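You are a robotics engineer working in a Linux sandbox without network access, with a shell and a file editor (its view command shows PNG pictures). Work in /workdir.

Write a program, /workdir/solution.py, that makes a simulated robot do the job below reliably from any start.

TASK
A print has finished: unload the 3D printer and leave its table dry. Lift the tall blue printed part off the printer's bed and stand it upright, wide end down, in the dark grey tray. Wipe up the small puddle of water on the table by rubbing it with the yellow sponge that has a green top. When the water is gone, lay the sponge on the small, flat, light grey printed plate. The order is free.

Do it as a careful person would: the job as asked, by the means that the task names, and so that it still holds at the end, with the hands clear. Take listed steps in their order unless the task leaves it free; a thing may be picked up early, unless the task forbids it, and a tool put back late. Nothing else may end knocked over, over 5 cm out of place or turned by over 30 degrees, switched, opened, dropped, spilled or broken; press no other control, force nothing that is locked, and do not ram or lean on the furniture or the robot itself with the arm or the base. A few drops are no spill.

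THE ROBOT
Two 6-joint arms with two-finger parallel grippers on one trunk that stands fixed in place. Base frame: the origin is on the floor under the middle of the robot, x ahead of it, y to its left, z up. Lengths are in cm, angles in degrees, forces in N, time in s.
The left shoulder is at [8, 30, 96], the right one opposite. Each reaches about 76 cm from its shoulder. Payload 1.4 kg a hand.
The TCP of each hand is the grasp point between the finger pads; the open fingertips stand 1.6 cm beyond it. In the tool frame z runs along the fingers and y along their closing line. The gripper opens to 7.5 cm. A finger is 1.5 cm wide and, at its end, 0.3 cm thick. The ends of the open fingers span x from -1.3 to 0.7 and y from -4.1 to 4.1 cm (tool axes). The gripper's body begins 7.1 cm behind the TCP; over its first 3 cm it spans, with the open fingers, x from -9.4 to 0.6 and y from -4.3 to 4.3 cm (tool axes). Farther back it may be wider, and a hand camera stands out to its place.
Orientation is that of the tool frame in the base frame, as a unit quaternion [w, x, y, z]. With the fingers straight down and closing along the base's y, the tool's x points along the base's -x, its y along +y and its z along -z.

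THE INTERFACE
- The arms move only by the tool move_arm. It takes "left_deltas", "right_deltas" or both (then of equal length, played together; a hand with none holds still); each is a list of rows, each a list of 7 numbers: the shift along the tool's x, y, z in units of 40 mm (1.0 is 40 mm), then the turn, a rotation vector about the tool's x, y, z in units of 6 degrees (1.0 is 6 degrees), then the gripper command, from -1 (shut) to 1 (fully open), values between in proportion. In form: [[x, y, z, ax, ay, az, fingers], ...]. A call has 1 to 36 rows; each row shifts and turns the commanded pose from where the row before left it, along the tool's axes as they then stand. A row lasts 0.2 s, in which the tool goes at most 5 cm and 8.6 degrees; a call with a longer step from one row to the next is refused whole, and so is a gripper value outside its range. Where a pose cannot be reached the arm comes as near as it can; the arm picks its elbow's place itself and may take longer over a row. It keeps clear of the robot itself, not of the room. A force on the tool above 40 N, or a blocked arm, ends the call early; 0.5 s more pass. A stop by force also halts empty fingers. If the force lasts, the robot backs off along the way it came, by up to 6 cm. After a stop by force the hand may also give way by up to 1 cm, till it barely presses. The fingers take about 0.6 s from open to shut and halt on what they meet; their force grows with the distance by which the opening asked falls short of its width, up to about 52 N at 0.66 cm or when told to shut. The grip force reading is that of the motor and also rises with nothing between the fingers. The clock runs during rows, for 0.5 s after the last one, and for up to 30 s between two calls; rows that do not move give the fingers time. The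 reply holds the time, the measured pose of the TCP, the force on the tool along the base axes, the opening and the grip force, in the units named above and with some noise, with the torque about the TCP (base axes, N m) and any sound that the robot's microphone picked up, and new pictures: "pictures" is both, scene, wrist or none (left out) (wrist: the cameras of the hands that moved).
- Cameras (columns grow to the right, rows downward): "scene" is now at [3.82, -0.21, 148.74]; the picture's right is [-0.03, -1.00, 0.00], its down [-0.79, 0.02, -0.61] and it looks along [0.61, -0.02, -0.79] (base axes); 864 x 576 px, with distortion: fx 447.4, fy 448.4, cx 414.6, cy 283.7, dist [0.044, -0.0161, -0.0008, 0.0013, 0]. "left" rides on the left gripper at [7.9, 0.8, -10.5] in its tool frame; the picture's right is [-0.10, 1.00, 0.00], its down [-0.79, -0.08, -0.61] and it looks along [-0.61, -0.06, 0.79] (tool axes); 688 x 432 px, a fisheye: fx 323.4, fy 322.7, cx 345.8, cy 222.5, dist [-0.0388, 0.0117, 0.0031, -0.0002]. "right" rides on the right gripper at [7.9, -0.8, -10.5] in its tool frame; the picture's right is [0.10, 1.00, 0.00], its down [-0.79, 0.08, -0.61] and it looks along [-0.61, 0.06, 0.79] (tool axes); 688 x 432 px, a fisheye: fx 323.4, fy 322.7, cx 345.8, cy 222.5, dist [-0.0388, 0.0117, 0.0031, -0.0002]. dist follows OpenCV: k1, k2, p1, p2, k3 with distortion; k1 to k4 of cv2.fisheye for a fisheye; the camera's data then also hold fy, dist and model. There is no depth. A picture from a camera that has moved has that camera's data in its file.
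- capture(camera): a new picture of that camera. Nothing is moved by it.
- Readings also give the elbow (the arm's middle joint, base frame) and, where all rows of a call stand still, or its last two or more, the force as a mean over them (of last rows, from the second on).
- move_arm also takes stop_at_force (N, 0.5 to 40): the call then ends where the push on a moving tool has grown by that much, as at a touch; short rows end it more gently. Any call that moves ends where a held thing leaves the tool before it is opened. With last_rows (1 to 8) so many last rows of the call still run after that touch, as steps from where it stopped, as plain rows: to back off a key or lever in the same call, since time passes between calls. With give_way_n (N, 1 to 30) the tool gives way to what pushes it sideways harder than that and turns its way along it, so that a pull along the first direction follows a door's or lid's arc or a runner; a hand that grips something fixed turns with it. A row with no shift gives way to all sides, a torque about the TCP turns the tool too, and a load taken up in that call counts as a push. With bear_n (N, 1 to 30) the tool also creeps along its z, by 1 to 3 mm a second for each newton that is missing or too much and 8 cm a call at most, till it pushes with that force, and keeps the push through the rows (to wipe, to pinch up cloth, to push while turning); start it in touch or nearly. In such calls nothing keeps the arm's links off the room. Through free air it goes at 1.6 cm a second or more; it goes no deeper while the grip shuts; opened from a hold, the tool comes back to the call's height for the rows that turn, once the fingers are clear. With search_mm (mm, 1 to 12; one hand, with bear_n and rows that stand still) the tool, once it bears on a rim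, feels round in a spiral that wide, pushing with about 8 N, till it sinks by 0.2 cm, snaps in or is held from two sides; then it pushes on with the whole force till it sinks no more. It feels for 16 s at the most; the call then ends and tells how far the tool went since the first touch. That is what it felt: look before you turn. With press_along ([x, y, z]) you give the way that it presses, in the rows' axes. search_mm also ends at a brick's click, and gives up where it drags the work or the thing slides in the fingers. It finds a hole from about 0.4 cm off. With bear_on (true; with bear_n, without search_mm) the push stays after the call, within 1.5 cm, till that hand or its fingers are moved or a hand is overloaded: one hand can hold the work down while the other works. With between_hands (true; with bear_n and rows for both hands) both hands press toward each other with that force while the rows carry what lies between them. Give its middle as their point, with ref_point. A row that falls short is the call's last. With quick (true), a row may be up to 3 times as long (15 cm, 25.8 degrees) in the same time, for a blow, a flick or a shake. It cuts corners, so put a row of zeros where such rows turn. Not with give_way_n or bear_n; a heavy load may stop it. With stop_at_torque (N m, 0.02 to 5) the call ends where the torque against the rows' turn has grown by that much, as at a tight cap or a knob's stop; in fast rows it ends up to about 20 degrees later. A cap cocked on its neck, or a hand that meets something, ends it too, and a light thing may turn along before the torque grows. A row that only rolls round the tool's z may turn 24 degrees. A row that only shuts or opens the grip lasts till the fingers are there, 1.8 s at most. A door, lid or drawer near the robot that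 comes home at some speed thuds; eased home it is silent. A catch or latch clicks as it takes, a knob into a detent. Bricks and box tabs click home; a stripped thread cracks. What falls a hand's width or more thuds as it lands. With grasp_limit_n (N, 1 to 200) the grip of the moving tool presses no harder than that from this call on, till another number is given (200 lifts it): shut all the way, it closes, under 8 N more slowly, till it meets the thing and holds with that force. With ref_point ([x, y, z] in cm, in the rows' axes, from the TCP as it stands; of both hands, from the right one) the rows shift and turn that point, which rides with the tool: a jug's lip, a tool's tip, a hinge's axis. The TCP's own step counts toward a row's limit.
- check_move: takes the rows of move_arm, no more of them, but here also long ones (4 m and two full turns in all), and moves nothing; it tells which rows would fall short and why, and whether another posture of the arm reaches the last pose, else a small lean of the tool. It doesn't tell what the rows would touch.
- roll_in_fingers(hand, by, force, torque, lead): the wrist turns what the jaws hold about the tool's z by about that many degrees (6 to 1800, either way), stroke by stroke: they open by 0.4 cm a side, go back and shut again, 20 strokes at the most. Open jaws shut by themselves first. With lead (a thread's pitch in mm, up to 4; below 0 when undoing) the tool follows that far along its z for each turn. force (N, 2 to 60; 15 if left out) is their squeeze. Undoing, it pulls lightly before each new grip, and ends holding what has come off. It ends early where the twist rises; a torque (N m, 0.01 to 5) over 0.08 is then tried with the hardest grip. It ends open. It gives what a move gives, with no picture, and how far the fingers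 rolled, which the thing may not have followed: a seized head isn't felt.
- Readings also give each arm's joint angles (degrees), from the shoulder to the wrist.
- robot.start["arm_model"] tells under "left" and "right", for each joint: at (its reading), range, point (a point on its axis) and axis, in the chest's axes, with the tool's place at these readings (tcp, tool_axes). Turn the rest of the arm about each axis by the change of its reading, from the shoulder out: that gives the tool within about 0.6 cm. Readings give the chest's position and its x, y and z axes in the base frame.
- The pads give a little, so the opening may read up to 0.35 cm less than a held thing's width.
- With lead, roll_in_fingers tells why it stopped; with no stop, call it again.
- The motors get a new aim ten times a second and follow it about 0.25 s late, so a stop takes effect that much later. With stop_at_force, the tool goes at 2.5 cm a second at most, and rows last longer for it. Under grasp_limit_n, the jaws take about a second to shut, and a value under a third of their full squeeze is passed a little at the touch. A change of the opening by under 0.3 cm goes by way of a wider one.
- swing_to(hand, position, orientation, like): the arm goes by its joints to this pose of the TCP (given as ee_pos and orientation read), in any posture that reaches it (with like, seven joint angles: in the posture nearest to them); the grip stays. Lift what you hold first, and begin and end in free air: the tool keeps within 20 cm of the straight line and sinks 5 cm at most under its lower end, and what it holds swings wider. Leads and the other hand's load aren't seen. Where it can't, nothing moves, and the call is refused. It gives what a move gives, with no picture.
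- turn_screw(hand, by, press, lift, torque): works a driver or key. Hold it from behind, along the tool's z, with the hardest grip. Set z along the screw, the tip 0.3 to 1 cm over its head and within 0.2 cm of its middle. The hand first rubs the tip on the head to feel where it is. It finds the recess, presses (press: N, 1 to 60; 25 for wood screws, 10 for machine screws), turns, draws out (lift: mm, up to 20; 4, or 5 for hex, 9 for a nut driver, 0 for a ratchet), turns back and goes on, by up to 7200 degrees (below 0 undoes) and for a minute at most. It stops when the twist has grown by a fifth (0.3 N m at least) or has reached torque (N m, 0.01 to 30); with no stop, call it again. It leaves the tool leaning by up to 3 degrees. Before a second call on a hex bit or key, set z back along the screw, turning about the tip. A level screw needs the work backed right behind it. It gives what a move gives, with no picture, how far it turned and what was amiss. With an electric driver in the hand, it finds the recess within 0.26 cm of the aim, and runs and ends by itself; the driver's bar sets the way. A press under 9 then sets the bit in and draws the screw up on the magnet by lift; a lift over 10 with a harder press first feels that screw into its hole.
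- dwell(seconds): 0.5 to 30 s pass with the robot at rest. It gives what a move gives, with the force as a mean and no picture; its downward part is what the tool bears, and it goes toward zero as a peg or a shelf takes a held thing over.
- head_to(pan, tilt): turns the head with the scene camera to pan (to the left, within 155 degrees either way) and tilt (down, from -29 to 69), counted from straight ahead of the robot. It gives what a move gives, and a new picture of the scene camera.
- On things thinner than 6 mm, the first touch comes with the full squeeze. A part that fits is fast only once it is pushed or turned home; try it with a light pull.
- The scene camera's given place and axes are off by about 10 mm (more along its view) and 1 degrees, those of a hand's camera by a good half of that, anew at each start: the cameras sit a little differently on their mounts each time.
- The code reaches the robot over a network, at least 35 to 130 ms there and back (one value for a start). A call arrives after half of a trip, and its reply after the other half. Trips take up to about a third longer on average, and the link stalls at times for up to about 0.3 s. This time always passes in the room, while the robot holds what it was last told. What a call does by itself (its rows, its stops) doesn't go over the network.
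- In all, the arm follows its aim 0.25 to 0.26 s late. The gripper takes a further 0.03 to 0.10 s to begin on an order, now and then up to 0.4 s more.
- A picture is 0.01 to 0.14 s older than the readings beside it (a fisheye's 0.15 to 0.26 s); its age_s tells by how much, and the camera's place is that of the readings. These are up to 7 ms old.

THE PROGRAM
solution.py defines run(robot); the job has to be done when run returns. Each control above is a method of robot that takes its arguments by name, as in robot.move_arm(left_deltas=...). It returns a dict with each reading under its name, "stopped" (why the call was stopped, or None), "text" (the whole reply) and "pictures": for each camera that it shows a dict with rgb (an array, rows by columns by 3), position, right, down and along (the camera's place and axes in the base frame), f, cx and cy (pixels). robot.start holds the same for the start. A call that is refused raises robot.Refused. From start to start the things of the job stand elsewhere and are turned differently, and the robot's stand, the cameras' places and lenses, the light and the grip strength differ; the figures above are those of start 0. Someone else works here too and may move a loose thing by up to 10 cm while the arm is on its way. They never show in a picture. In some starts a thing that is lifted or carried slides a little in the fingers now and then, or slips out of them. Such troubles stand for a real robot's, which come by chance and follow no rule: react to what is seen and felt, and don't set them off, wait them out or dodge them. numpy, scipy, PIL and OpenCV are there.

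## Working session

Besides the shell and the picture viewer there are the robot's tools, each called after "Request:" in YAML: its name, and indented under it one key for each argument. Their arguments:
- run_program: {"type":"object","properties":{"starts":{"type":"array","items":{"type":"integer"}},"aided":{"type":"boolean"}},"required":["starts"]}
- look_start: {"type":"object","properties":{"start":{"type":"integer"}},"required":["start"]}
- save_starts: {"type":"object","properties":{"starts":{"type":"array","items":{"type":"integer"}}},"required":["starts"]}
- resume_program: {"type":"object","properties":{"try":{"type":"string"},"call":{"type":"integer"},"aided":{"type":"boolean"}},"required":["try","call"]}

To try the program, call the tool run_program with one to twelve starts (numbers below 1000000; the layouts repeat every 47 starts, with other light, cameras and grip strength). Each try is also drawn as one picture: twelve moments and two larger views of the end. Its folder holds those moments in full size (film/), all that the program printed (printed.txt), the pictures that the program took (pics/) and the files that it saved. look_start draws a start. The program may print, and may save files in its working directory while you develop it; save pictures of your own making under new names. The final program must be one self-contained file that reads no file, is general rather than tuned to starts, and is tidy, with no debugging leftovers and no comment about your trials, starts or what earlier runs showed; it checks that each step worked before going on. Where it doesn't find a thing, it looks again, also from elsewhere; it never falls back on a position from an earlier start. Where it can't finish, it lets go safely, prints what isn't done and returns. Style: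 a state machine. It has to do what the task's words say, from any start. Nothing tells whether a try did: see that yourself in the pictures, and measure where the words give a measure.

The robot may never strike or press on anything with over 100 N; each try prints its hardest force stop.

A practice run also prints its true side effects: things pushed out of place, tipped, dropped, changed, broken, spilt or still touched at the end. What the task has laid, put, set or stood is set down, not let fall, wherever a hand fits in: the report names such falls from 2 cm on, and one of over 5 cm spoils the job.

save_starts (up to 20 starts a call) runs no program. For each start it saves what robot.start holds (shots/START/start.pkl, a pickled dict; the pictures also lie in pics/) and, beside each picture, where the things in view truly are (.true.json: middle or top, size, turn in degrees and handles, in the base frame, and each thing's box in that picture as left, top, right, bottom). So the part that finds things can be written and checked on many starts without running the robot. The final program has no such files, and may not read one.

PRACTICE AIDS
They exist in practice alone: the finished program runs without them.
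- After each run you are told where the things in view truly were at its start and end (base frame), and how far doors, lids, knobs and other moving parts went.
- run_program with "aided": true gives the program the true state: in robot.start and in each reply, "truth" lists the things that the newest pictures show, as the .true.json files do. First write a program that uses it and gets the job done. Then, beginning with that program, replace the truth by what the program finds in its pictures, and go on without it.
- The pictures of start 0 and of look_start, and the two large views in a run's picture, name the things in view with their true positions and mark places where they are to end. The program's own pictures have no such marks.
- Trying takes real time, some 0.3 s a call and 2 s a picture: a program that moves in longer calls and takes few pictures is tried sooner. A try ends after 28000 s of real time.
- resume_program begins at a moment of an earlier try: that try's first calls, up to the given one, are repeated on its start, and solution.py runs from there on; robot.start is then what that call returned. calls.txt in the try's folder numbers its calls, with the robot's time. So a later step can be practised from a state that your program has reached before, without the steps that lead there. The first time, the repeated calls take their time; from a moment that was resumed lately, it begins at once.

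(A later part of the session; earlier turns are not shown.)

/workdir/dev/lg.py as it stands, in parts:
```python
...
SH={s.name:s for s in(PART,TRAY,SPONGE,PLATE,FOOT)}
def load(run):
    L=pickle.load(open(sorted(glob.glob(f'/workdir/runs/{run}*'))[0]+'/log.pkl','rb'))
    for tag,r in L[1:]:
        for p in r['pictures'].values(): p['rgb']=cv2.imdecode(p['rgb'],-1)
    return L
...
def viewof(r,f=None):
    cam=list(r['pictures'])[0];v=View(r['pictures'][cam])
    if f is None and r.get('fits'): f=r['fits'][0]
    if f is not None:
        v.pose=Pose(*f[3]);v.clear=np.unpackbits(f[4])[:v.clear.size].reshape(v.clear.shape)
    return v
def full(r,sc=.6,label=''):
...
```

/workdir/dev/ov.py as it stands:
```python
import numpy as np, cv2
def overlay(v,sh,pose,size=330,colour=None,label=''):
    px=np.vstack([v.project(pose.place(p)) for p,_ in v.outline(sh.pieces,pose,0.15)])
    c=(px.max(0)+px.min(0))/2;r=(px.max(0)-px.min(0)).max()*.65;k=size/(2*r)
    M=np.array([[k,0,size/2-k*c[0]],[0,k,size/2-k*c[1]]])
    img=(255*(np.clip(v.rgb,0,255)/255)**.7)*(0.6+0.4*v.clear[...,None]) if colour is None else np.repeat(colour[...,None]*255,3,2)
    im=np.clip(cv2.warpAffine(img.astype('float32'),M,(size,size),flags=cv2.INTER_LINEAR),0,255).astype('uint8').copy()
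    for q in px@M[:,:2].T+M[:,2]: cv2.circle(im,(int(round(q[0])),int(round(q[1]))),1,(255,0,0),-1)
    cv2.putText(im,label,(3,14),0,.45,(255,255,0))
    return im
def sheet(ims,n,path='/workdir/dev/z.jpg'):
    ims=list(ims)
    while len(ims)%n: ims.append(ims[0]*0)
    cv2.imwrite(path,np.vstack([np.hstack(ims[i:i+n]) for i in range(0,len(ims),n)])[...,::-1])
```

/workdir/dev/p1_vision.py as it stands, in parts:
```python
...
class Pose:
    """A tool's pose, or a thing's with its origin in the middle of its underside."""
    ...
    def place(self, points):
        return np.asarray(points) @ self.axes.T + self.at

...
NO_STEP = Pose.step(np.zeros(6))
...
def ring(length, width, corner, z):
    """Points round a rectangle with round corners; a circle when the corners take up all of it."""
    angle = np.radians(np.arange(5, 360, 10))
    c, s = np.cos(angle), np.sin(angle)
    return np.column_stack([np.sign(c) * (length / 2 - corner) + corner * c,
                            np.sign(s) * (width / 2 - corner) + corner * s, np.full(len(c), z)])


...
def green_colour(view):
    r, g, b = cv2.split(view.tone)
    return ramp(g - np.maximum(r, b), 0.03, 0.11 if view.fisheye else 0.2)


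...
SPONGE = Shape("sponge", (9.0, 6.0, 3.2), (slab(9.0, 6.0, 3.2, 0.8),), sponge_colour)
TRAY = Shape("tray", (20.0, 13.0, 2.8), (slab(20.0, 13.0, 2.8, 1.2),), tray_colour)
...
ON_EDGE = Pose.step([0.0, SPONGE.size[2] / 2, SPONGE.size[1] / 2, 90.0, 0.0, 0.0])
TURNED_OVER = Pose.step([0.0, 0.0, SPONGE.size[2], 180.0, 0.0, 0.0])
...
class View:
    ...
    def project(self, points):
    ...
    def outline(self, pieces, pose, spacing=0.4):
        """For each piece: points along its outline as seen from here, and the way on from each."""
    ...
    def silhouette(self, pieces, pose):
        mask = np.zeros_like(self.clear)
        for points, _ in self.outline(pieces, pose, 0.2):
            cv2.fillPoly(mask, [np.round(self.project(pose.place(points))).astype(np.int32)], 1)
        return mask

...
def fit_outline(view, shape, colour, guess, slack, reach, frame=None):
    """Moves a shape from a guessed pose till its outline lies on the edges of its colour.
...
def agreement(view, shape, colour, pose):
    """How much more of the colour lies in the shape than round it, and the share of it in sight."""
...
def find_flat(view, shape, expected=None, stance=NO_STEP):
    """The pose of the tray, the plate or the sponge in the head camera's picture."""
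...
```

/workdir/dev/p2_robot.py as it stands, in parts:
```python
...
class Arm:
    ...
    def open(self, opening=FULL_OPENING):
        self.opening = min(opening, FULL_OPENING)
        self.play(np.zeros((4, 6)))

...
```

```bash
cd /workdir/runs; tail -32 016_start24/trace.txt | cut -c1-200; grep -A12 "^== SURVEY" 016_start24/trace.txt | sed -n '14,26p' | cut -c1-200
```

```text
  #98 t=174.0 r n=4 d=0.0 at=[43.88  0.39 94.24] hd=-10 lean=32.1 w=7.49 F=[-0.2, -3.4, -2.2]  
  #99 t=175.4 r n=4 d=7.0 at=[40.38  1.04 99.24] hd=-10 lean=31.3 w=7.49 F=[-0.4, -1.7, -2.5]  
    held at [1.67 0.01 2.39] lean 32.1
== SURVEY
  #100 t=176.4 r n=2 d=2.8 at=[ 40.09   1.02 103.23] hd=-9 lean=32.1 w=7.49 F=[-4.6, -7.5, -3.9]  
  #101 t=180.8 r n=19 d=58.2 at=[ 20.62 -55.58 103.27] hd=-60 lean=20.4 w=7.49 F=[-1.6, 4.7, -3.5]  
  #102 t=181.8 head_to {'pan': 0, 'tilt': 47}
    fit blue part head: mid [62.73 -4.   96.9 ] yaw 0 tilt [ 0. -0.] agr 0.89/1.00 truth [62.7, -3.2, 97.3] -142.0 0
    fit sponge head: mid [44.79  0.13 91.6 ] yaw 166 tilt [-0. -0.] agr 0.90/1.00 truth [43.9, 0.9, 93.0]  
    fit sponge head: mid [43.73  0.02 93.  ] yaw 147 tilt [-75.1  49.6] agr 0.62/1.00 truth [43.9, 0.9, 93.0]  
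    fit tray head: NONE of 2 truth [63.5, -4.2, 91.4] -1.0 0
    fit plate head: NONE of 2 truth [44.4, 0.2, 90.7] -12.0 0
  #103 t=184.1 head_to {'pan': -22, 'tilt': 52}
    fit blue part head: mid [62.09 -4.23 96.9 ] yaw 0 tilt [ 0. -0.] agr 0.91/1.00 truth [62.7, -3.2, 97.3] -142.0 0
    fit sponge head: mid [44.3   0.09 91.6 ] yaw 167 tilt [ 0. -0.] agr 0.88/1.00 truth [43.9, 0.9, 93.0]  
    fit sponge head: mid [43.19 -0.12 93.  ] yaw 149 tilt [-76.9  46.8] agr 0.65/1.00 truth [43.9, 0.9, 93.0]  
    fit tray head: NONE of 2 truth [63.5, -4.2, 91.4] -1.0 0
    fit plate head: NONE of 2 truth [44.4, 0.2, 90.7] -12.0 0
  #104 t=186.7 head_to {'pan': 22, 'tilt': 42}
    fit blue part head: mid [63.29 -3.7  96.9 ] yaw -0 tilt [ 0. -0.] agr 0.92/1.00 truth [62.7, -3.2, 97.3] -142.0 0
    fit sponge head: mid [45.25  0.31 91.6 ] yaw 164 tilt [-0. -0.] agr 0.86/1.00 truth [43.9, 0.9, 93.0]  
    fit sponge head: mid [44.18  0.36 93.  ] yaw 146 tilt [-74.5  50.5] agr 0.62/1.00 truth [43.9, 0.9, 93.0]  
    fit tray head: NONE of 2 truth [63.5, -4.2, 91.4] -1.0 0
    fit plate head: NONE of 2 truth [44.4, 0.2, 90.7] -12.0 0
  #105 t=189.0 head_to {'pan': 0, 'tilt': 62}
    fit blue part head: mid [62.28 -3.93 96.9 ] yaw 0 tilt [ 0. -0.] agr 0.90/1.00 truth [62.7, -3.2, 97.3] -142.0 0
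    fit sponge head: mid [44.54  0.21 91.6 ] yaw 166 tilt [-0. -0.] agr 0.91/1.00 truth [43.9, 0.9, 93.0]  
    fit sponge head: mid [43.17  0.09 93.  ] yaw 147 tilt [-75.8  48.6] agr 0.63/1.00 truth [43.9, 0.9, 93.0]  
    fit tray head: NONE of 2 truth [63.5, -4.2, 91.4] -1.0 0
    fit plate head: NONE of 2 truth [44.4, 0.2, 90.7] -12.0 0
    water None ['the blue part does not stand in the tray'] headcorr [ 0.91 -0.31  1.57] [0.53 0.92 0.73]
Not done: the blue part does not stand in the tray.
--
== SURVEY
  #49 t=85.6 l n=10 d=25.4 at=[ 20.68  55.95 103.13] hd=60 lean=20.4 w=7.47 F=[-2.5, -4.5, -4.9]  
  #50 t=86.7 head_to {'pan': 0, 'tilt': 47}
    fit blue part head: mid [62.73 -4.51 96.9 ] yaw 0 tilt [-0. -0.] agr 0.84/1.00 truth [62.7, -3.2, 97.3] -142.0 0
    fit sponge head: mid [ 51.68 -33.01  91.6 ] yaw 14 tilt [-0. -0.] agr 0.89/1.00 truth [51.4, -30.9, 91.6]  
    fit sponge head: mid [ 50.05 -31.43  93.  ] yaw 32 tilt [76.7 47.1] agr 0.65/1.00 truth [51.4, -30.9, 91.6]  
    fit tray head: NONE of 2 truth [63.5, -4.2, 91.4] -1.0 0
    fit plate head: mid [43.97 -1.39 90.7 ] yaw 169 tilt [-0.  0.] agr 0.94/1.00 truth [44.4, 0.2, 90.7] -12.0 0
  #51 t=89.1 head_to {'pan': -22, 'tilt': 52}
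    fit blue part head: mid [61.82 -4.11 96.9 ] yaw 0 tilt [-0. -0.] agr 0.88/1.00 truth [62.7, -3.2, 97.3] -142.0 0
    fit sponge head: mid [ 50.82 -32.11  91.6 ] yaw 15 tilt [-0. -0.] agr 0.90/1.00 truth [51.4, -30.9, 91.6]  
    fit sponge head: mid [ 49.18 -31.07  93.  ] yaw 32 tilt [76.6 47.2] agr 0.72/1.00 truth [51.4, -30.9, 91.6]  
```

```bash
cd /workdir/dev; grep -n "lean_error" v1/*.py p*.py | cut -c1-170; python3 lg.py 0.9 016_start24:10,50 016_start4:60,69 2>&1 | tail -1; python3 - <<'E'
from lg import *
L=load('016_start24')
ims=[]
for k in (10,50):
    r=L[k][1];v=viewof(r,[f for f in r['fits'] if f[0]=='tray'][0]);c=TRAY.colour(v)
    P=v.project(np.array([63.5,-4.2,91.4])).astype(int);sl=np.s_[P[1]-90:P[1]+70,P[0]-90:P[0]+90]
    a=(255*(np.clip(v.rgb,0,255)/255)**.7).astype('uint8')[sl];b=np.dstack([(c*255*(0.4+0.6*v.clear)).astype('uint8')[sl]]*3).copy()
    for g in [f for f in r['fits'] if f[0]=='tray'][0][5]:
        p=Pose(*g);print(k,p.at,p.yaw)
        q=fit_outline(v,TRAY,c,p,np.array((3,3,0,0,0,20.)),7);print(q and (q.at,q.yaw,agreement(v,TRAY,c,q)))
    ims+=[cv2.resize(x,None,fx=2.2,fy=2.2) for x in (a,b)]
cv2.imwrite('z.jpg',np.hstack(ims)[...,::-1])
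E
```

```text
v1/p2_robot.py:15:        self.lean_error = 0.0       # and how much too level
v1/p3_job.py:22:    return hand_pose(held, at + arm.height_error * UP, heading, lean - arm.lean_error)
v1/p3_job.py:328:        arm.lean_error = lean_of(arm.pose.axes[2]) - lean_of(self.held.axes[:, 2])
p2_robot.py:15:        self.lean_error = 0.0       # and how much too level
p3_job.py:22:    return hand_pose(held, at + arm.height_error * UP, heading, lean - arm.lean_error)
p3_job.py:345:        arm.lean_error = lean_of(arm.pose.axes[2]) - lean_of(self.held.axes[:, 2])
p3_job.py:403:        if abs(lean_of(arm.pose.axes[2]) - arm.lean_error - lean_of(self.held.axes[:, 2])) > TIPPING_ANGLE:
IndexError: list index out of rangeTraceback (most recent call last):
  File "<stdin>", line 5, in <module>
KeyError: 'fits'
```

View /workdir/dev/z.jpg

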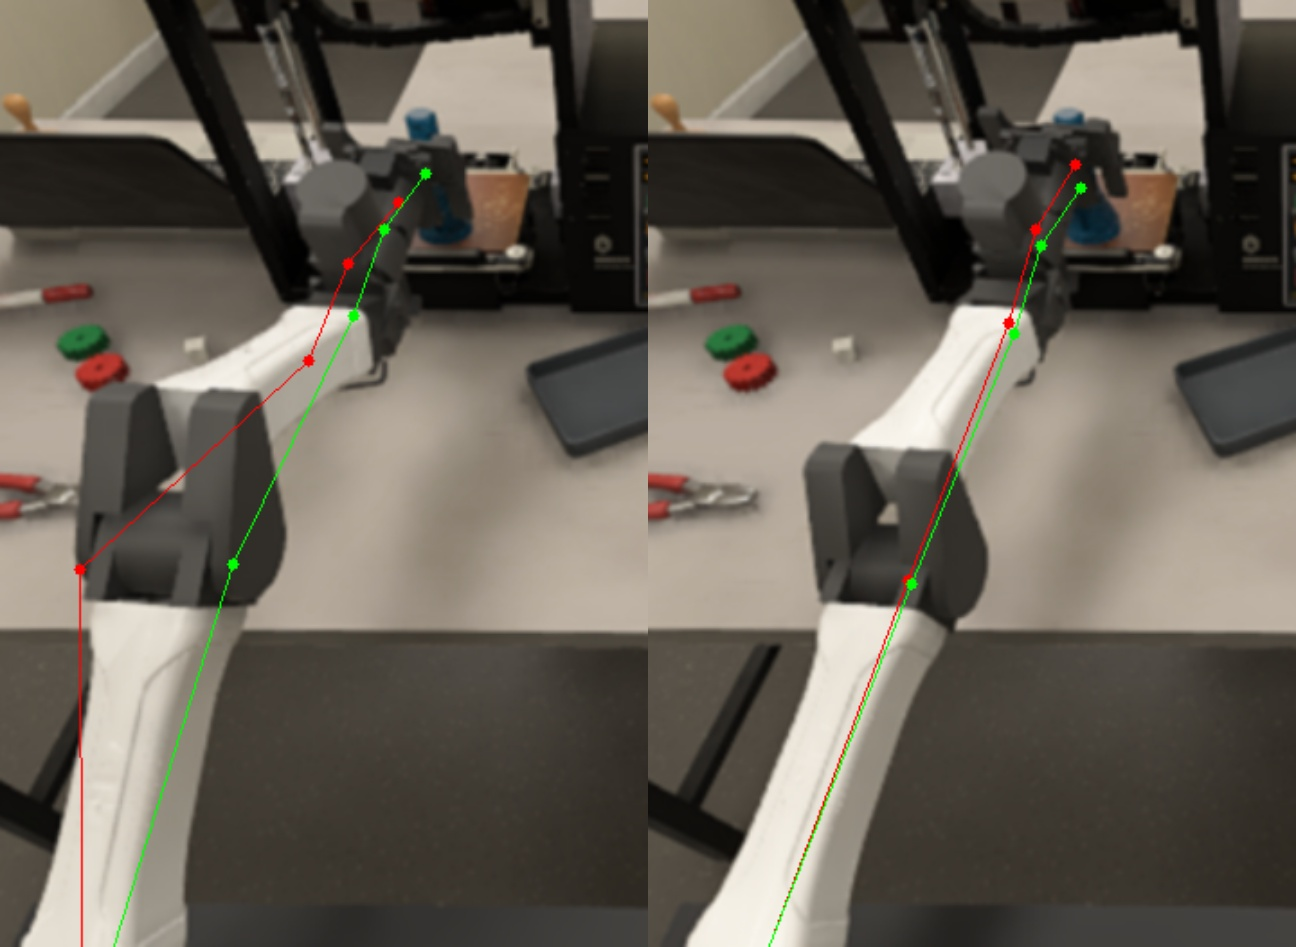

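```bash
cd /workdir/dev; cat > t20.py <<'E'
from lg import *
L=load(sys.argv[1]);name=sys.argv[2];S=SH[name]
ims=[]
ks=[k for k,(t,r) in enumerate(L) if k and any(f[0]==name and not f[1] for f in r.get('fits',[]))]
for k in [ks[int(i)] for i in sys.argv[3].split(',')]:
    r=L[k][1];F=[f for f in r['fits'] if f[0]==name][0];v=viewof(r,F);c=S.colour(v)
    T=[t for t in r['truth'] if name in t['name']][0]
    P=v.project(np.array(T['centre'])).astype(int);sl=np.s_[max(P[1]-90,0):max(P[1]-90,0)+160,P[0]-90:P[0]+90]
    a=(255*(np.clip(v.rgb,0,255)/255)**.7).astype('uint8')[sl];b=np.dstack([(c*255*(0.4+0.6*v.clear)).astype('uint8')[sl]]*3).copy()
    for g in F[5]:
        p=Pose(*g);print(k,p.at,p.yaw)
        q=fit_outline(v,S,c,p,np.array((3,3,0,0,0,20.)),7);print(q and (q.at,q.yaw,agreement(v,S,c,q)))
    ims+=[cv2.resize(x,None,fx=2.2,fy=2.2) for x in (a,b)]
cv2.imwrite('z.jpg',np.hstack(ims)[...,::-1])
E
python3 t20.py 016_start24 tray 0,4; grep "fit tray" ../runs/016_start24/trace.txt | head -5
```

```text
13 [62.5  -2.75 90.  ] 89.99999999999999
(array([65.07, -2.82, 90.  ]), 88.43789624870453, (0.3817787766456604, 1.0))
13 [62.5  -2.75 90.  ] 180.0
(array([62.33, -2.74, 90.  ]), -179.27833568672227, (0.8644128441810608, 1.0))
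51 [69.88 -5.12 90.  ] 89.99999999999999
None
51 [69.88 -5.12 90.  ] 180.0
(array([68.73, -5.54, 90.  ]), 178.02348071001504, (0.4203307330608368, 0.5985163741631988))
    fit tray head: mid [62.33 -2.74 91.4 ] yaw -179 tilt [0. 0.] agr 0.86/1.00 truth [63.5, -4.2, 91.4] -1.0 0
    fit tray head: mid [63.66 -4.31 91.4 ] yaw 180 tilt [0. 0.] agr 0.89/1.00 truth [63.5, -4.2, 91.4] -1.0 0
    fit tray head: mid [63.54 -5.63 91.4 ] yaw 179 tilt [0. 0.] agr 0.92/0.79 truth [63.5, -4.2, 91.4] -1.0 0
    fit tray head: NONE of 2 truth [63.5, -4.2, 91.4] -1.0 0
    fit tray head: NONE of 2 truth [63.5, -4.2, 91.4] -1.0 0
```

View /workdir/dev/z.jpg

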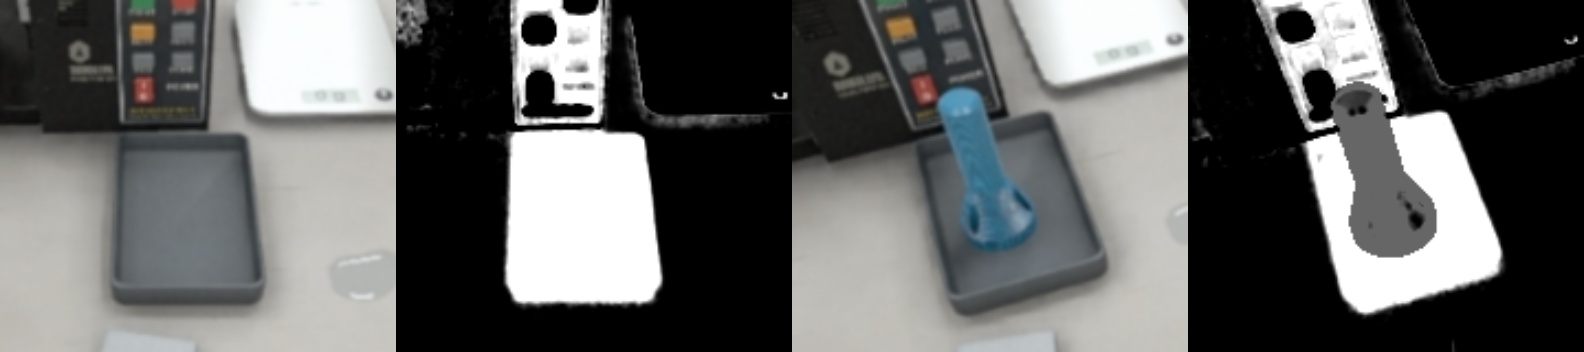

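```bash
cd /workdir/runs; awk '/^== PUT_DOWN/{f=1} f' 016_start4/trace.txt | grep -v "fit sponge\|fit tray\|fit plate" | sed -n '1,125p' | cut -c1-175 | sed 's/ F=\[[^]]*\]//' | awk '!/n=1 d=0.6/'
```

```text
== PUT_DOWN
  #138 t=188.1 l n=1 d=1.4 at=[ 67.49  -1.43 104.83] hd=-47 lean=98.8 w=3.08  
  #139 t=191.5 l n=14 d=24.5 at=[ 58.26 -24.   106.73] hd=-46 lean=103.0 w=3.07  
  #140 t=193.3 l n=6 d=0.0 at=[ 58.22 -24.05 106.75] hd=-46 lean=103.1 w=3.07  
    touch_down to [ 58.4  -24.22  98.82]
  #141 t=194.5 l n=3 d=1.9 at=[ 58.55 -24.16 105.08] hd=-46 lean=102.1 w=3.07  
  #142 t=196.3 l n=6 d=0.0 at=[ 58.54 -24.18 105.04] hd=-46 lean=102.1 w=3.07  
  #143 t=197.7 l n=4 d=3.0 at=[ 58.54 -24.32 102.13] hd=-46 lean=102.1 w=3.07  
    touch 3.24 above expected, height_error -2.23
  #147 t=201.6 l n=4 d=0.0 at=[ 58.56 -24.29 102.07] hd=-46 lean=104.1 w=4.07  
  #148 t=203.2 l n=4 d=0.0 at=[ 58.54 -24.27 102.15] hd=-45 lean=104.4 w=7.48  
  #149 t=205.4 l n=8 d=12.5 at=[ 51.28 -16.58 106.06] hd=-46 lean=102.6 w=7.48  
  #150 t=209.4 l n=17 d=50.2 at=[ 33.63  32.99 102.86] hd=0 lean=40.3 w=7.48  
    held at [10.73 -0.14 -2.72] lean 108.6
== SURVEY
  #151 t=212.1 l n=9 d=25.1 at=[ 21.23  55.88 103.06] hd=59 lean=20.1 w=7.48  
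  #152 t=213.1 head_to {'pan': 0, 'tilt': 47}
    fit blue part head: mid [ 59.38 -24.73  96.9 ] yaw 0 tilt [-0. -0.] agr 0.91/1.00 truth [58.5, -24.0, 96.9] -122.0 0
    water (array([ 57.19, -18.1 ,  90.  ]), 9.625) ['the blue part does not stand in the tray', 'the table is still wet', 'the sponge does not lie on the plate'] headcorr [-0.
== APPROACH_PART
  #153 t=216.8 l n=9 d=25.1 at=[ 34.1   33.18 103.16] hd=0 lean=39.7 w=7.48  
  #154 t=220.5 l n=15 d=45.9 at=[ 47.54 -11.82 100.72] hd=-45 lean=87.4 w=7.48  
  #155 t=221.3 l n=1 d=0.0 at=[ 47.55 -11.83 100.76] hd=-45 lean=87.3 w=7.48 PIC 
    fit blue part hand: mid [ 59.37 -23.92  93.82] yaw 0 tilt [3.2 6.3] agr 0.93/1.00 truth [58.5, -24.0, 96.9] -122.0 0
MOVED grey printed plate [45.4, -10.1, 90.7] -> [47.0, -11.8, 90.7] yaw -113.0 -> -113.0 at #156
  #156 t=224.6 l n=12 d=9.3 at=[ 53.97 -18.71 101.34] hd=-45 lean=92.5 w=7.48  
  #157 t=225.6 l n=2 d=1.3 at=[ 54.05 -18.61 101.33] hd=-46 lean=92.5 w=7.48  
  #158 t=226.6 l n=2 d=1.2 at=[ 54.12 -18.59 101.34] hd=-45 lean=92.8 w=7.48  
  #159 t=227.6 l n=2 d=1.2 at=[ 54.19 -18.51 101.32] hd=-45 lean=92.8 w=7.48  
  #160 t=228.4 l n=1 d=0.0 at=[ 54.2  -18.51 101.32] hd=-45 lean=92.8 w=7.48 PIC 
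    fit blue part hand: mid [ 59.37 -23.62  94.3 ] yaw 0 tilt [4.1 7.2] agr 0.92/1.00 truth [58.5, -24.0, 96.9] -122.0 0
MOVED grey printed plate [47.1, -11.8, 90.7] -> [50.4, -14.6, 90.7] yaw -113.0 -> -114.0 at #161
  #161 t=230.6 l n=7 d=5.1 at=[ 57.7  -21.48 101.01] hd=-45 lean=91.2 w=7.48  
  #162 t=231.6 l n=2 d=1.5 at=[ 57.86 -21.72 100.88] hd=-45 lean=90.6 w=7.48  
  #163 t=233.1 l n=2 d=1.4 at=[ 57.86 -21.79 101.56] hd=-45 lean=92.0 w=7.48  stopped in row 2 (left hand): the arm was blocked (hand on something outside)
APPROACH_PART failed: the left arm stopped: stopped in row 2 (left hand): the arm was blocked (hand on something outside); the commanded pose is now the measured one
== RECOVER
  #164 t=234.5 l n=4 d=0.0 at=[ 57.86 -21.78 101.52] hd=-45 lean=91.9 w=7.48  
  #165 t=236.7 l n=8 d=12.5 at=[ 50.37 -14.13 106.5 ] hd=-45 lean=90.1 w=7.48  
  #166 t=240.5 l n=16 d=48.1 at=[ 33.61  33.02 103.08] hd=1 lean=40.7 w=7.48  
== SURVEY
  #167 t=242.9 l n=9 d=25.1 at=[ 21.28  55.88 103.04] hd=59 lean=20.1 w=7.48  
  #168 t=244.0 head_to {'pan': 0, 'tilt': 47}
    fit blue part head: mid [ 59.38 -24.73  96.9 ] yaw 0 tilt [-0. -0.] agr 0.91/1.00 truth [58.5, -24.0, 96.9] -122.0 0
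  #169 t=246.5 head_to {'pan': -22, 'tilt': 52}
    fit blue part head: mid [ 59.65 -24.75  96.9 ] yaw -0 tilt [-0. -0.] agr 0.90/1.00 truth [58.5, -24.0, 96.9] -122.0 0
  #170 t=249.3 head_to {'pan': 22, 'tilt': 42}
    fit blue part head: mid [ 59.   -24.81  96.9 ] yaw -0 tilt [-0. -0.] agr 0.94/1.00 truth [58.5, -24.0, 96.9] -122.0 0
  #171 t=251.8 head_to {'pan': 0, 'tilt': 62}
    fit blue part head: mid [ 59.84 -24.93  96.9 ] yaw 0 tilt [-0.  0.] agr 0.93/1.00 truth [58.5, -24.0, 96.9] -122.0 0
    water (array([ 57.35, -18.2 ,  90.  ]), 7.4375) ['the blue part does not stand in the tray', 'the table is still wet', 'the sponge does not lie on the plate'] headcorr [-0
== APPROACH_PART
  #172 t=255.4 l n=9 d=25.1 at=[ 34.09  33.24 103.23] hd=0 lean=39.9 w=7.48  
  #173 t=259.1 l n=15 d=45.9 at=[ 47.55 -11.81 101.04] hd=-45 lean=87.6 w=7.48  
  #174 t=259.9 l n=1 d=0.0 at=[ 47.54 -11.81 101.04] hd=-45 lean=87.6 w=7.48 PIC 
    fit blue part hand: mid [ 59.24 -23.71  93.75] yaw 0 tilt [3.2 6.4] agr 0.94/1.00 truth [58.5, -24.0, 96.9] -122.0 0
  #175 t=263.1 l n=12 d=9.2 at=[ 53.95 -18.52 100.57] hd=-45 lean=89.7 w=7.48  
  #176 t=263.9 l n=1 d=0.7 at=[ 54.14 -18.3  100.47] hd=-45 lean=89.6 w=7.48  
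  #177 t=264.7 l n=1 d=0.0 at=[ 54.15 -18.29 100.43] hd=-45 lean=89.5 w=7.48 PIC 
    fit blue part hand: mid [ 59.41 -23.62  94.47] yaw 0 tilt [3.8 7. ] agr 0.93/1.00 truth [58.5, -24.0, 96.9] -122.0 0
MOVED grey printed plate [50.2, -14.3, 90.7] -> [51.5, -16.1, 90.7] yaw -114.0 -> -122.0 at #178
  #178 t=266.7 l n=6 d=4.8 at=[ 57.49 -21.38  99.64] hd=-45 lean=88.1 w=7.48  
  #179 t=267.5 l n=1 d=0.0 at=[ 57.49 -21.38  99.67] hd=-45 lean=88.1 w=7.48 PIC 
    fit blue part hand: mid [ 59.41 -23.73  94.86] yaw 1 tilt [3.5 6.5] agr 0.91/1.00 truth [58.5, -24.0, 96.9] -122.0 0
    held at [10.73 -0.14 -2.72] lean 108.6
== GRASP_PART
MOVED grey printed plate [51.5, -16.1, 90.7] -> [53.6, -18.5, 90.7] yaw -122.0 -> -125.0 at #180
  #180 t=270.5 l n=11 d=3.2 at=[ 59.72 -23.77  99.62] hd=-45 lean=88.0 w=7.48  
  #181 t=272.3 l n=6 d=0.0 at=[ 59.74 -23.77  99.67] hd=-45 lean=88.0 w=7.48  
  #182 t=273.1 l n=1 d=0.0 at=[ 59.74 -23.77  99.67] hd=-45 lean=88.0 w=7.48 PIC 
    fit blue part hand: mid [ 59.72 -24.16  95.33] yaw 1 tilt [1.6 4.8] agr 0.87/1.00 truth [58.5, -24.0, 96.9] -122.0 0
  #183 t=276.0 l n=8 d=0.0 at=[ 59.75 -23.79  99.76] hd=-45 lean=88.0 w=3.09  
    held at [11.21 -0.62  0.11] lean 92.5
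== LIFT_PART
  #184 t=278.2 l n=8 d=6.0 at=[ 59.56 -23.52 101.87] hd=-45 lean=88.6 w=3.09  
  #185 t=280.0 l n=6 d=0.0 at=[ 59.56 -23.52 101.85] hd=-45 lean=88.6 w=3.09  
  #186 t=280.9 l n=1 d=0.0 at=[ 59.56 -23.51 101.86] hd=-45 lean=88.6 w=3.09 PIC 
    fit blue part hand: mid [ 59.51 -23.73  97.4 ] yaw 1 tilt [3.5 4.4] agr 0.95/0.79 truth [58.4, -23.8, 99.0] -123.0 2
  #187 t=283.0 l n=7 d=5.4 at=[ 59.15 -22.95 107.14] hd=-45 lean=92.8 w=3.09  
  #188 t=284.8 l n=6 d=0.0 at=[ 59.15 -22.95 107.14] hd=-45 lean=92.8 w=3.09  
  #189 t=285.6 l n=1 d=0.0 at=[ 59.15 -22.94 107.15] hd=-45 lean=92.8 w=3.09 PIC 
    fit blue part hand: mid [ 59.44 -23.47 102.77] yaw 1 tilt [0.7 1.1] agr 0.94/0.79 truth [58.1, -23.4, 104.3] -123.0 5
    held at [11.29 -0.19 -0.12] lean 94.0
== SET_PART
  #190 t=286.5 l n=1 d=0.0 at=[ 59.15 -22.94 107.17] hd=-45 lean=92.9 w=3.09 PIC 
    fit blue part hand: mid [ 59.4  -23.41 102.71] yaw 1 tilt [1.6 2.2] agr 0.93/0.79 truth [58.1, -23.4, 104.3] -123.0 5
  #191 t=287.9 head_to {'pan': 0, 'tilt': 47}
    fit foot of the blue part head: mid [ 59.49 -24.34  97.96] yaw 1 tilt [1.6 2.2] agr 0.82/0.62 truth [58.1, -23.4, 104.4] -123.0 5
  #192 t=292.3 l n=17 d=28.9 at=[ 62.83   5.75 106.65] hd=-43 lean=94.5 w=3.09  
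  #193 t=293.1 l n=1 d=0.0 at=[ 62.85   5.78 106.63] hd=-43 lean=94.5 w=3.09 PIC 
    fit blue part hand: mid [ 63.16   5.17 102.25] yaw 2 tilt [-0.4  0.9] agr 0.95/0.79 truth [61.8, 5.4, 104.4] -121.0 7
  #194 t=294.3 head_to {'pan': 0, 'tilt': 47}
    fit foot of the blue part head: mid [63.89  5.77 97.5 ] yaw 2 tilt [-0.4  0.9] agr 0.79/0.62 truth [61.8, 5.4, 104.4] -121.0 7
    touch_down to [ 62.5    5.12 100.47]
  #195 t=295.7 l n=2 d=0.8 at=[ 62.52   5.37 106.33] hd=-44 lean=93.8 w=3.09  
  #196 t=297.1 l n=4 d=3.0 at=[ 62.43   5.36 105.1 ] hd=-44 lean=95.0 w=3.09  
    touch -0.14 above expected, height_error -1.55
  #207 t=305.9 l n=1 d=0.0 at=[ 62.63   5.27 100.35] hd=-45 lean=96.6 w=3.08 PIC 
    fit blue part hand: NONE of 1 truth [61.8, 5.1, 98.2] -122.0 10
    fit blue part hand: mid [64.35  3.14 99.87] yaw 9 tilt [-32.  -30.5] agr 0.77/0.62 truth [61.8, 5.1, 98.2] -122.0 10
  #208 t=308.3 l n=4 d=6.0 at=[ 62.64   5.3  103.34] hd=-44 lean=94.1 w=3.08  
SET_PART failed: the part leans too far to be let go
== RECOVER
== PUT_DOWN
  #209 t=311.7 l n=14 d=20.2 at=[ 55.57  24.46 103.33] hd=-7 lean=56.8 w=3.08  
    touch_down to [55.75 24.82 97.43]
  #210 t=312.5 l n=1 d=0.4 at=[ 55.74  24.78 103.79] hd=-7 lean=57.2 w=3.08  
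  #211 t=313.9 l n=4 d=3.0 at=[ 55.82  24.85 101.9 ] hd=-7 lean=58.0 w=3.08  
```

View /workdir/runs/016_start4/film.png

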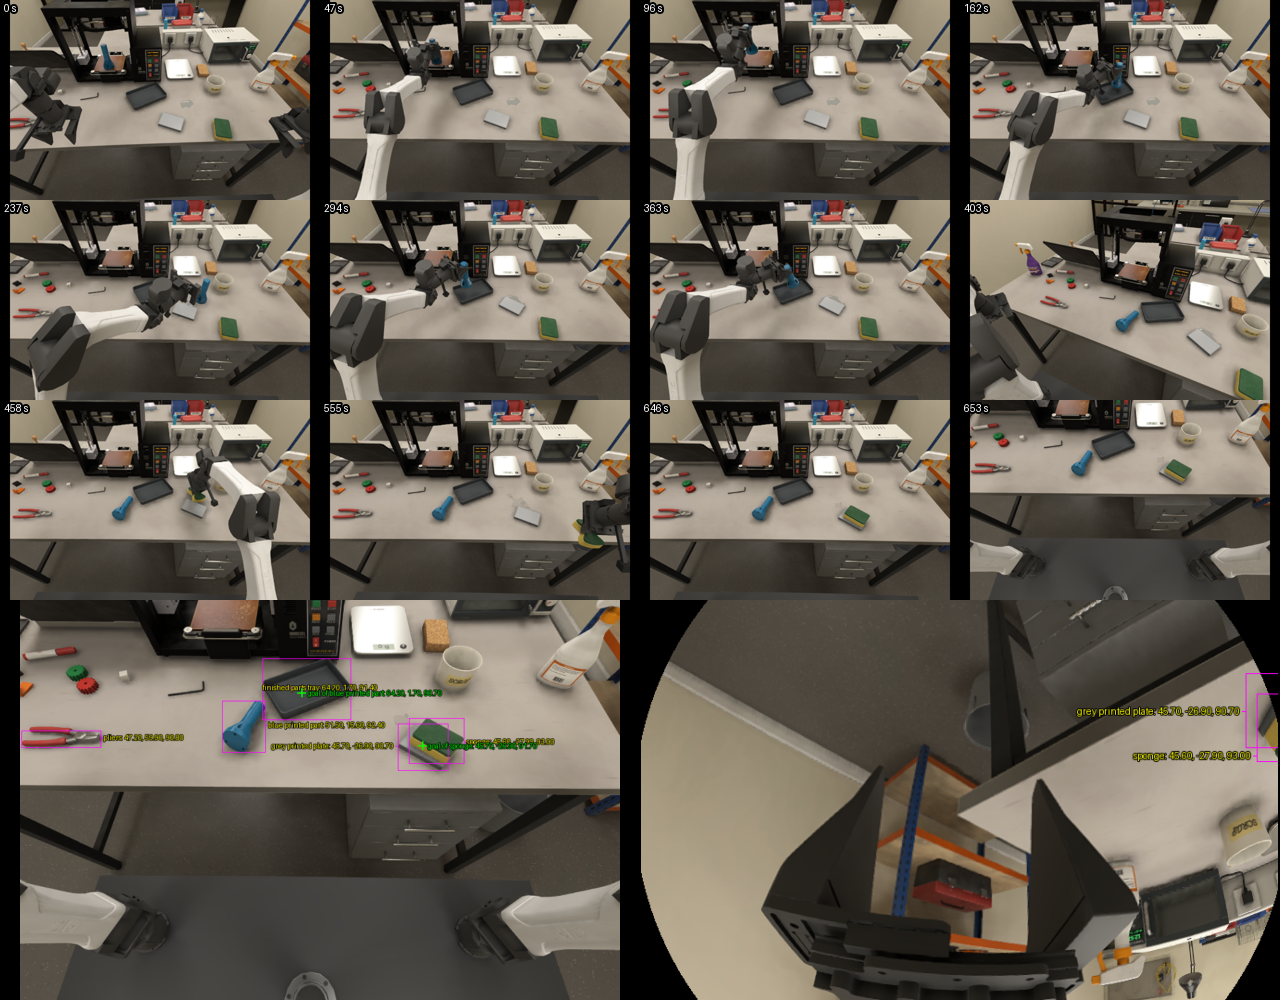

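```bash
cd /workdir/dev; grep -n -B3 -A3 "NONE of 1 truth" ../runs/016_start4/trace.txt | grep -v "n=1 d=0.6" | cut -c1-150 | tail -22; cat > t21.py <<'E'
from lg import *
ims=[]
for arg in sys.argv[1:]:
    run,ks=arg.split(':');L=load(run)
    for k in map(int,ks.split(',')):
        r=L[k][1];a=full(r,.6,f'{run} #{k}');v=viewof(r);S=SH[r['fits'][0][0]]
        b=cv2.resize(np.dstack([(S.colour(v)*255*(0.4+0.6*v.clear)).astype('uint8')]*3),a.shape[1::-1])
        g=Pose(*r['fits'][0][5][0])
        for pts,_ in v.outline(S.pieces,g,.3):
            for q in v.project(g.place(pts)): cv2.circle(b,(int(q[0]*b.shape[1]/v.rgb.shape[1]),int(q[1]*b.shape[0]/v.rgb.shape[0])),1,(255,0,0),-1)
        ims+=[a,b]
sheet(ims,2)
E
python3 t21.py 016_start4:193,207
```

```text
426-    touch 0.80 above expected, height_error -2.27
427-  #252 t=371.0 l n=1 d=0.0 at=[ 63.21   3.92 100.14] hd=-56 lean=92.1 w=3.08 F=[-0.4, -0.6, 1.1] PIC 
428:    fit blue part hand: NONE of 1 truth [62.6, 2.9, 98.0] -139.0 19
429-    fit blue part hand: mid [65.2   0.39 97.5 ] yaw -40 tilt [-64.2 -39.6] agr 0.78/0.64 truth [62.6, 2.9, 98.0] -139.0 19
430-  #253 t=373.2 l n=4 d=6.0 at=[ 63.22   3.96 103.4 ] hd=-56 lean=90.2 w=3.08 F=[0.0, -0.8, -3.6]  
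431-SET_PART failed: the part leans too far to be let go
--
463-    fit tray head: mid [65.09  1.92 91.4 ] yaw 118 tilt [-0.  0.] agr 0.89/1.00 truth [64.2, 1.7, 91.4] -62.0 0
464-    fit plate head: mid [ 53.96 -18.46  90.7 ] yaw 54 tilt [-0.  0.] agr 0.82/1.00 truth [53.6, -18.5, 90.7] -125.0 0
465-  #271 t=403.2 head_to {'pan': 22, 'tilt': 42}
466:    fit blue part head: NONE of 1 truth [51.5, 15.6, 92.4] -110.0 97
467-    fit sponge head: mid [ 39.56 -32.28  91.6 ] yaw 168 tilt [-0. -0.] agr 0.87/1.00 truth [39.9, -32.0, 91.6]  
468-    fit sponge head: mid [ 38.5  -31.12  93.  ] yaw -174 tilt [-89.5  -9.6] agr 0.64/1.00 truth [39.9, -32.0, 91.6]  
469-    fit tray head: mid [64.39  1.55 91.4 ] yaw 118 tilt [0. 0.] agr 0.88/1.00 truth [64.2, 1.7, 91.4] -62.0 0
--
723-    fit tray head: mid [65.13  1.85 91.4 ] yaw 118 tilt [-0.  0.] agr 0.88/1.00 truth [64.2, 1.7, 91.4] -62.0 0
724-    fit plate head: NONE of 2 truth [45.7, -26.9, 90.7] -127.0 0
725-  #418 t=650.5 head_to {'pan': 22, 'tilt': 42}
726:    fit blue part head: NONE of 1 truth [51.5, 15.6, 92.4] -110.0 97
727-    fit sponge head: mid [ 46.5  -28.54  91.6 ] yaw 49 tilt [-0. -0.] agr 0.80/1.00 truth [45.6, -27.9, 93.0]  
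728-    fit sponge head: mid [ 45.   -28.16  93.  ] yaw 50 tilt [57.5 69.3] agr 0.88/1.00 truth [45.6, -27.9, 93.0]  
729-    fit tray head: mid [64.49  1.7  91.4 ] yaw 117 tilt [0. 0.] agr 0.87/1.00 truth [64.2, 1.7, 91.4] -62.0 0
```

View /workdir/dev/z.jpg

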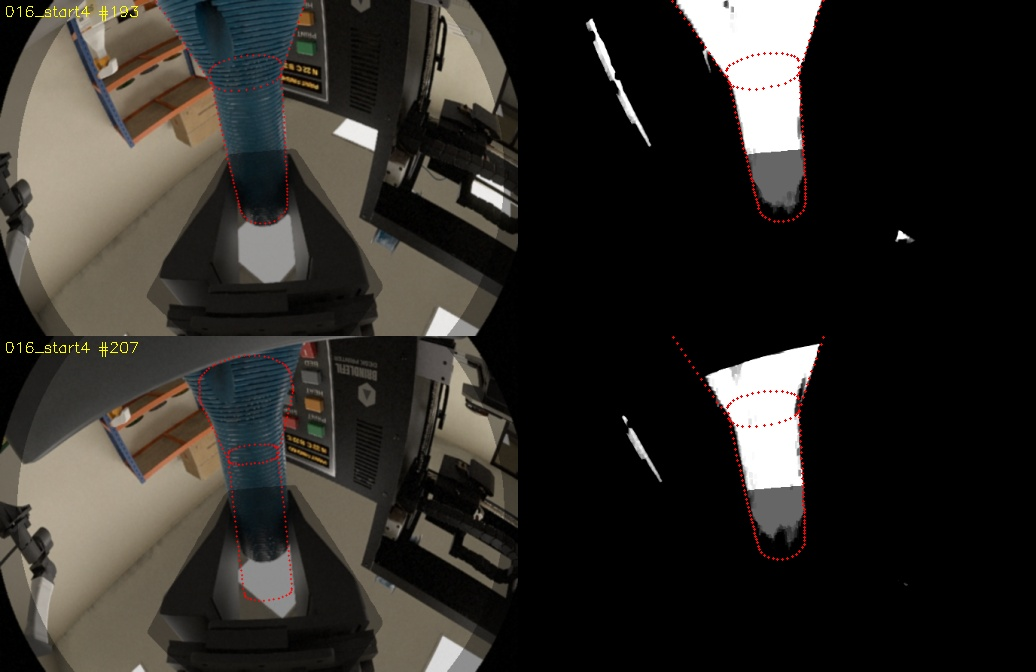

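```bash
cd /workdir/dev; cat > t22.py <<'E'
from lg import *
import os
from multiprocessing import Pool
def one(d):
    out=[]
    try: L=pickle.load(open(f'/workdir/runs/{d}/log.pkl','rb'))
    except Exception: return out
    for k,(t,r) in enumerate(L[1:],1):
        if t!='SURVEY' or 'scene' not in r['pictures'] or not r.get('fits'): continue
        T=[x for x in r.get('truth') or [] if x['name']=='sponge']
        F=[f for f in r['fits'] if f[0]=='sponge']
        if not T or not F: continue
        r['pictures']['scene']['rgb']=cv2.imdecode(r['pictures']['scene']['rgb'],-1)
        v=viewof(r,F[0]);c=SPONGE.colour(v);g=green_colour(v)
        ps=[find_flat(v,SPONGE,stance=s) for s in (NO_STEP,ON_EDGE)]
        sc=[agreement(v,SPONGE,c,p)[0] if p else 0 for p in ps]
        top=lambda p: float(g[v.silhouette([ring(8,5,.5,3.2)],p)>0].mean()) if p else 0
        out.append((d,k,T[0]['centre'],sc,top(ps[0]),max(top(ps[1]),top(ps[1]@TURNED_OVER)) if ps[1] else 0))
    return out
if __name__=='__main__':
    ds=[d for d in sorted(os.listdir('/workdir/runs')) if d[:3]>='009']
    R=sum(Pool(8).map(one,ds),[]);print(len(R))
    R.sort(key=lambda r:r[3][0]-r[3][1])
    for r in R[:26]: print(r[0],r[1],r[2],np.round(r[3],2),round(r[4],2),round(r[5],2))
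    print('lowest green tops');R.sort(key=lambda r:r[4])
    for r in R[:14]: print(r[0],r[1],r[2],np.round(r[3],2),round(r[4],2),round(r[5],2))
E
nproc; time python3 t22.py
```

```text
2
201
015_start33 66 [44.4, -17.8, 93.3] [0.55 0.83] 0.14 0.47
010_start16 131 [41.9, 3.3, 94.6] [0.57 0.81] 0.14 0.46
010_start16 101 [41.9, 3.3, 94.6] [0.57 0.81] 0.14 0.46
010_start16 125 [41.9, 3.3, 94.6] [0.57 0.81] 0.14 0.46
010_start16 113 [41.9, 3.3, 94.6] [0.57 0.81] 0.14 0.46
010_start16 119 [41.9, 3.3, 94.6] [0.57 0.81] 0.14 0.46
010_start16 107 [41.9, 3.3, 94.6] [0.57 0.81] 0.15 0.46
010_start20 109 [57.9, -21.9, 93.2] [0.58 0.74] 0.54 0.88
010_start20 121 [57.9, -21.9, 93.2] [0.58 0.74] 0.53 0.87
010_start20 115 [57.9, -21.9, 93.2] [0.58 0.74] 0.53 0.87
010_start20 103 [57.9, -21.9, 93.2] [0.59 0.74] 0.54 0.88
010_start20 97 [57.9, -21.9, 93.2] [0.59 0.74] 0.53 0.88
010_start20 127 [57.9, -21.9, 93.2] [0.59 0.73] 0.53 0.87
010_start15 114 [38.5, -6.6, 94.6] [0.72 0.84] 0.53 0.97
016_start4 418 [45.6, -27.9, 93.0] [0.8  0.88] 1.0 1.0
016_start4 419 [45.6, -27.9, 93.0] [0.82 0.9 ] 1.0 1.0
009_start13 10 [50.4, -39.8, 91.6] [0.85 0.88] 1.0 0.99
016_start4 416 [45.6, -27.9, 93.0] [0.85 0.88] 1.0 1.0
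016_start4 417 [45.6, -27.9, 93.0] [0.85 0.87] 1.0 1.0
015_start31 53 [40.0, -43.9, 91.6] [0 0] 0 0
015_start34 56 [51.2, -27.5, 91.6] [0.9 0.9] 1.0 1.0
015_start34 10 [51.2, -27.5, 91.6] [0.9  0.89] 1.0 1.0
009_start13 47 [50.4, -39.8, 91.6] [0.9  0.87] 1.0 0.99
011_start9 50 [57.0, -31.5, 91.6] [0.88 0.85] 1.0 1.0
011_start9 13 [57.0, -31.5, 91.6] [0.89 0.85] 1.0 0.99
009_start9 13 [57.0, -31.5, 91.6] [0.9  0.85] 1.0 0.99
lowest green tops
015_start31 53 [40.0, -43.9, 91.6] [0 0] 0 0
010_start16 131 [41.9, 3.3, 94.6] [0.57 0.81] 0.14 0.46
015_start33 66 [44.4, -17.8, 93.3] [0.55 0.83] 0.14 0.47
010_start16 125 [41.9, 3.3, 94.6] [0.57 0.81] 0.14 0.46
010_start16 101 [41.9, 3.3, 94.6] [0.57 0.81] 0.14 0.46
010_start16 113 [41.9, 3.3, 94.6] [0.57 0.81] 0.14 0.46
010_start16 119 [41.9, 3.3, 94.6] [0.57 0.81] 0.14 0.46
010_start16 107 [41.9, 3.3, 94.6] [0.57 0.81] 0.15 0.46
010_start20 115 [57.9, -21.9, 93.2] [0.58 0.74] 0.53 0.87
010_start20 121 [57.9, -21.9, 93.2] [0.58 0.74] 0.53 0.87
010_start20 127 [57.9, -21.9, 93.2] [0.59 0.73] 0.53 0.87
010_start15 114 [38.5, -6.6, 94.6] [0.72 0.84] 0.53 0.97
010_start20 97 [57.9, -21.9, 93.2] [0.59 0.74] 0.53 0.88
010_start20 109 [57.9, -21.9, 93.2] [0.58 0.74] 0.54 0.88
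real	1m1.927s
user	1m55.147s
sys	0m2.122s
```

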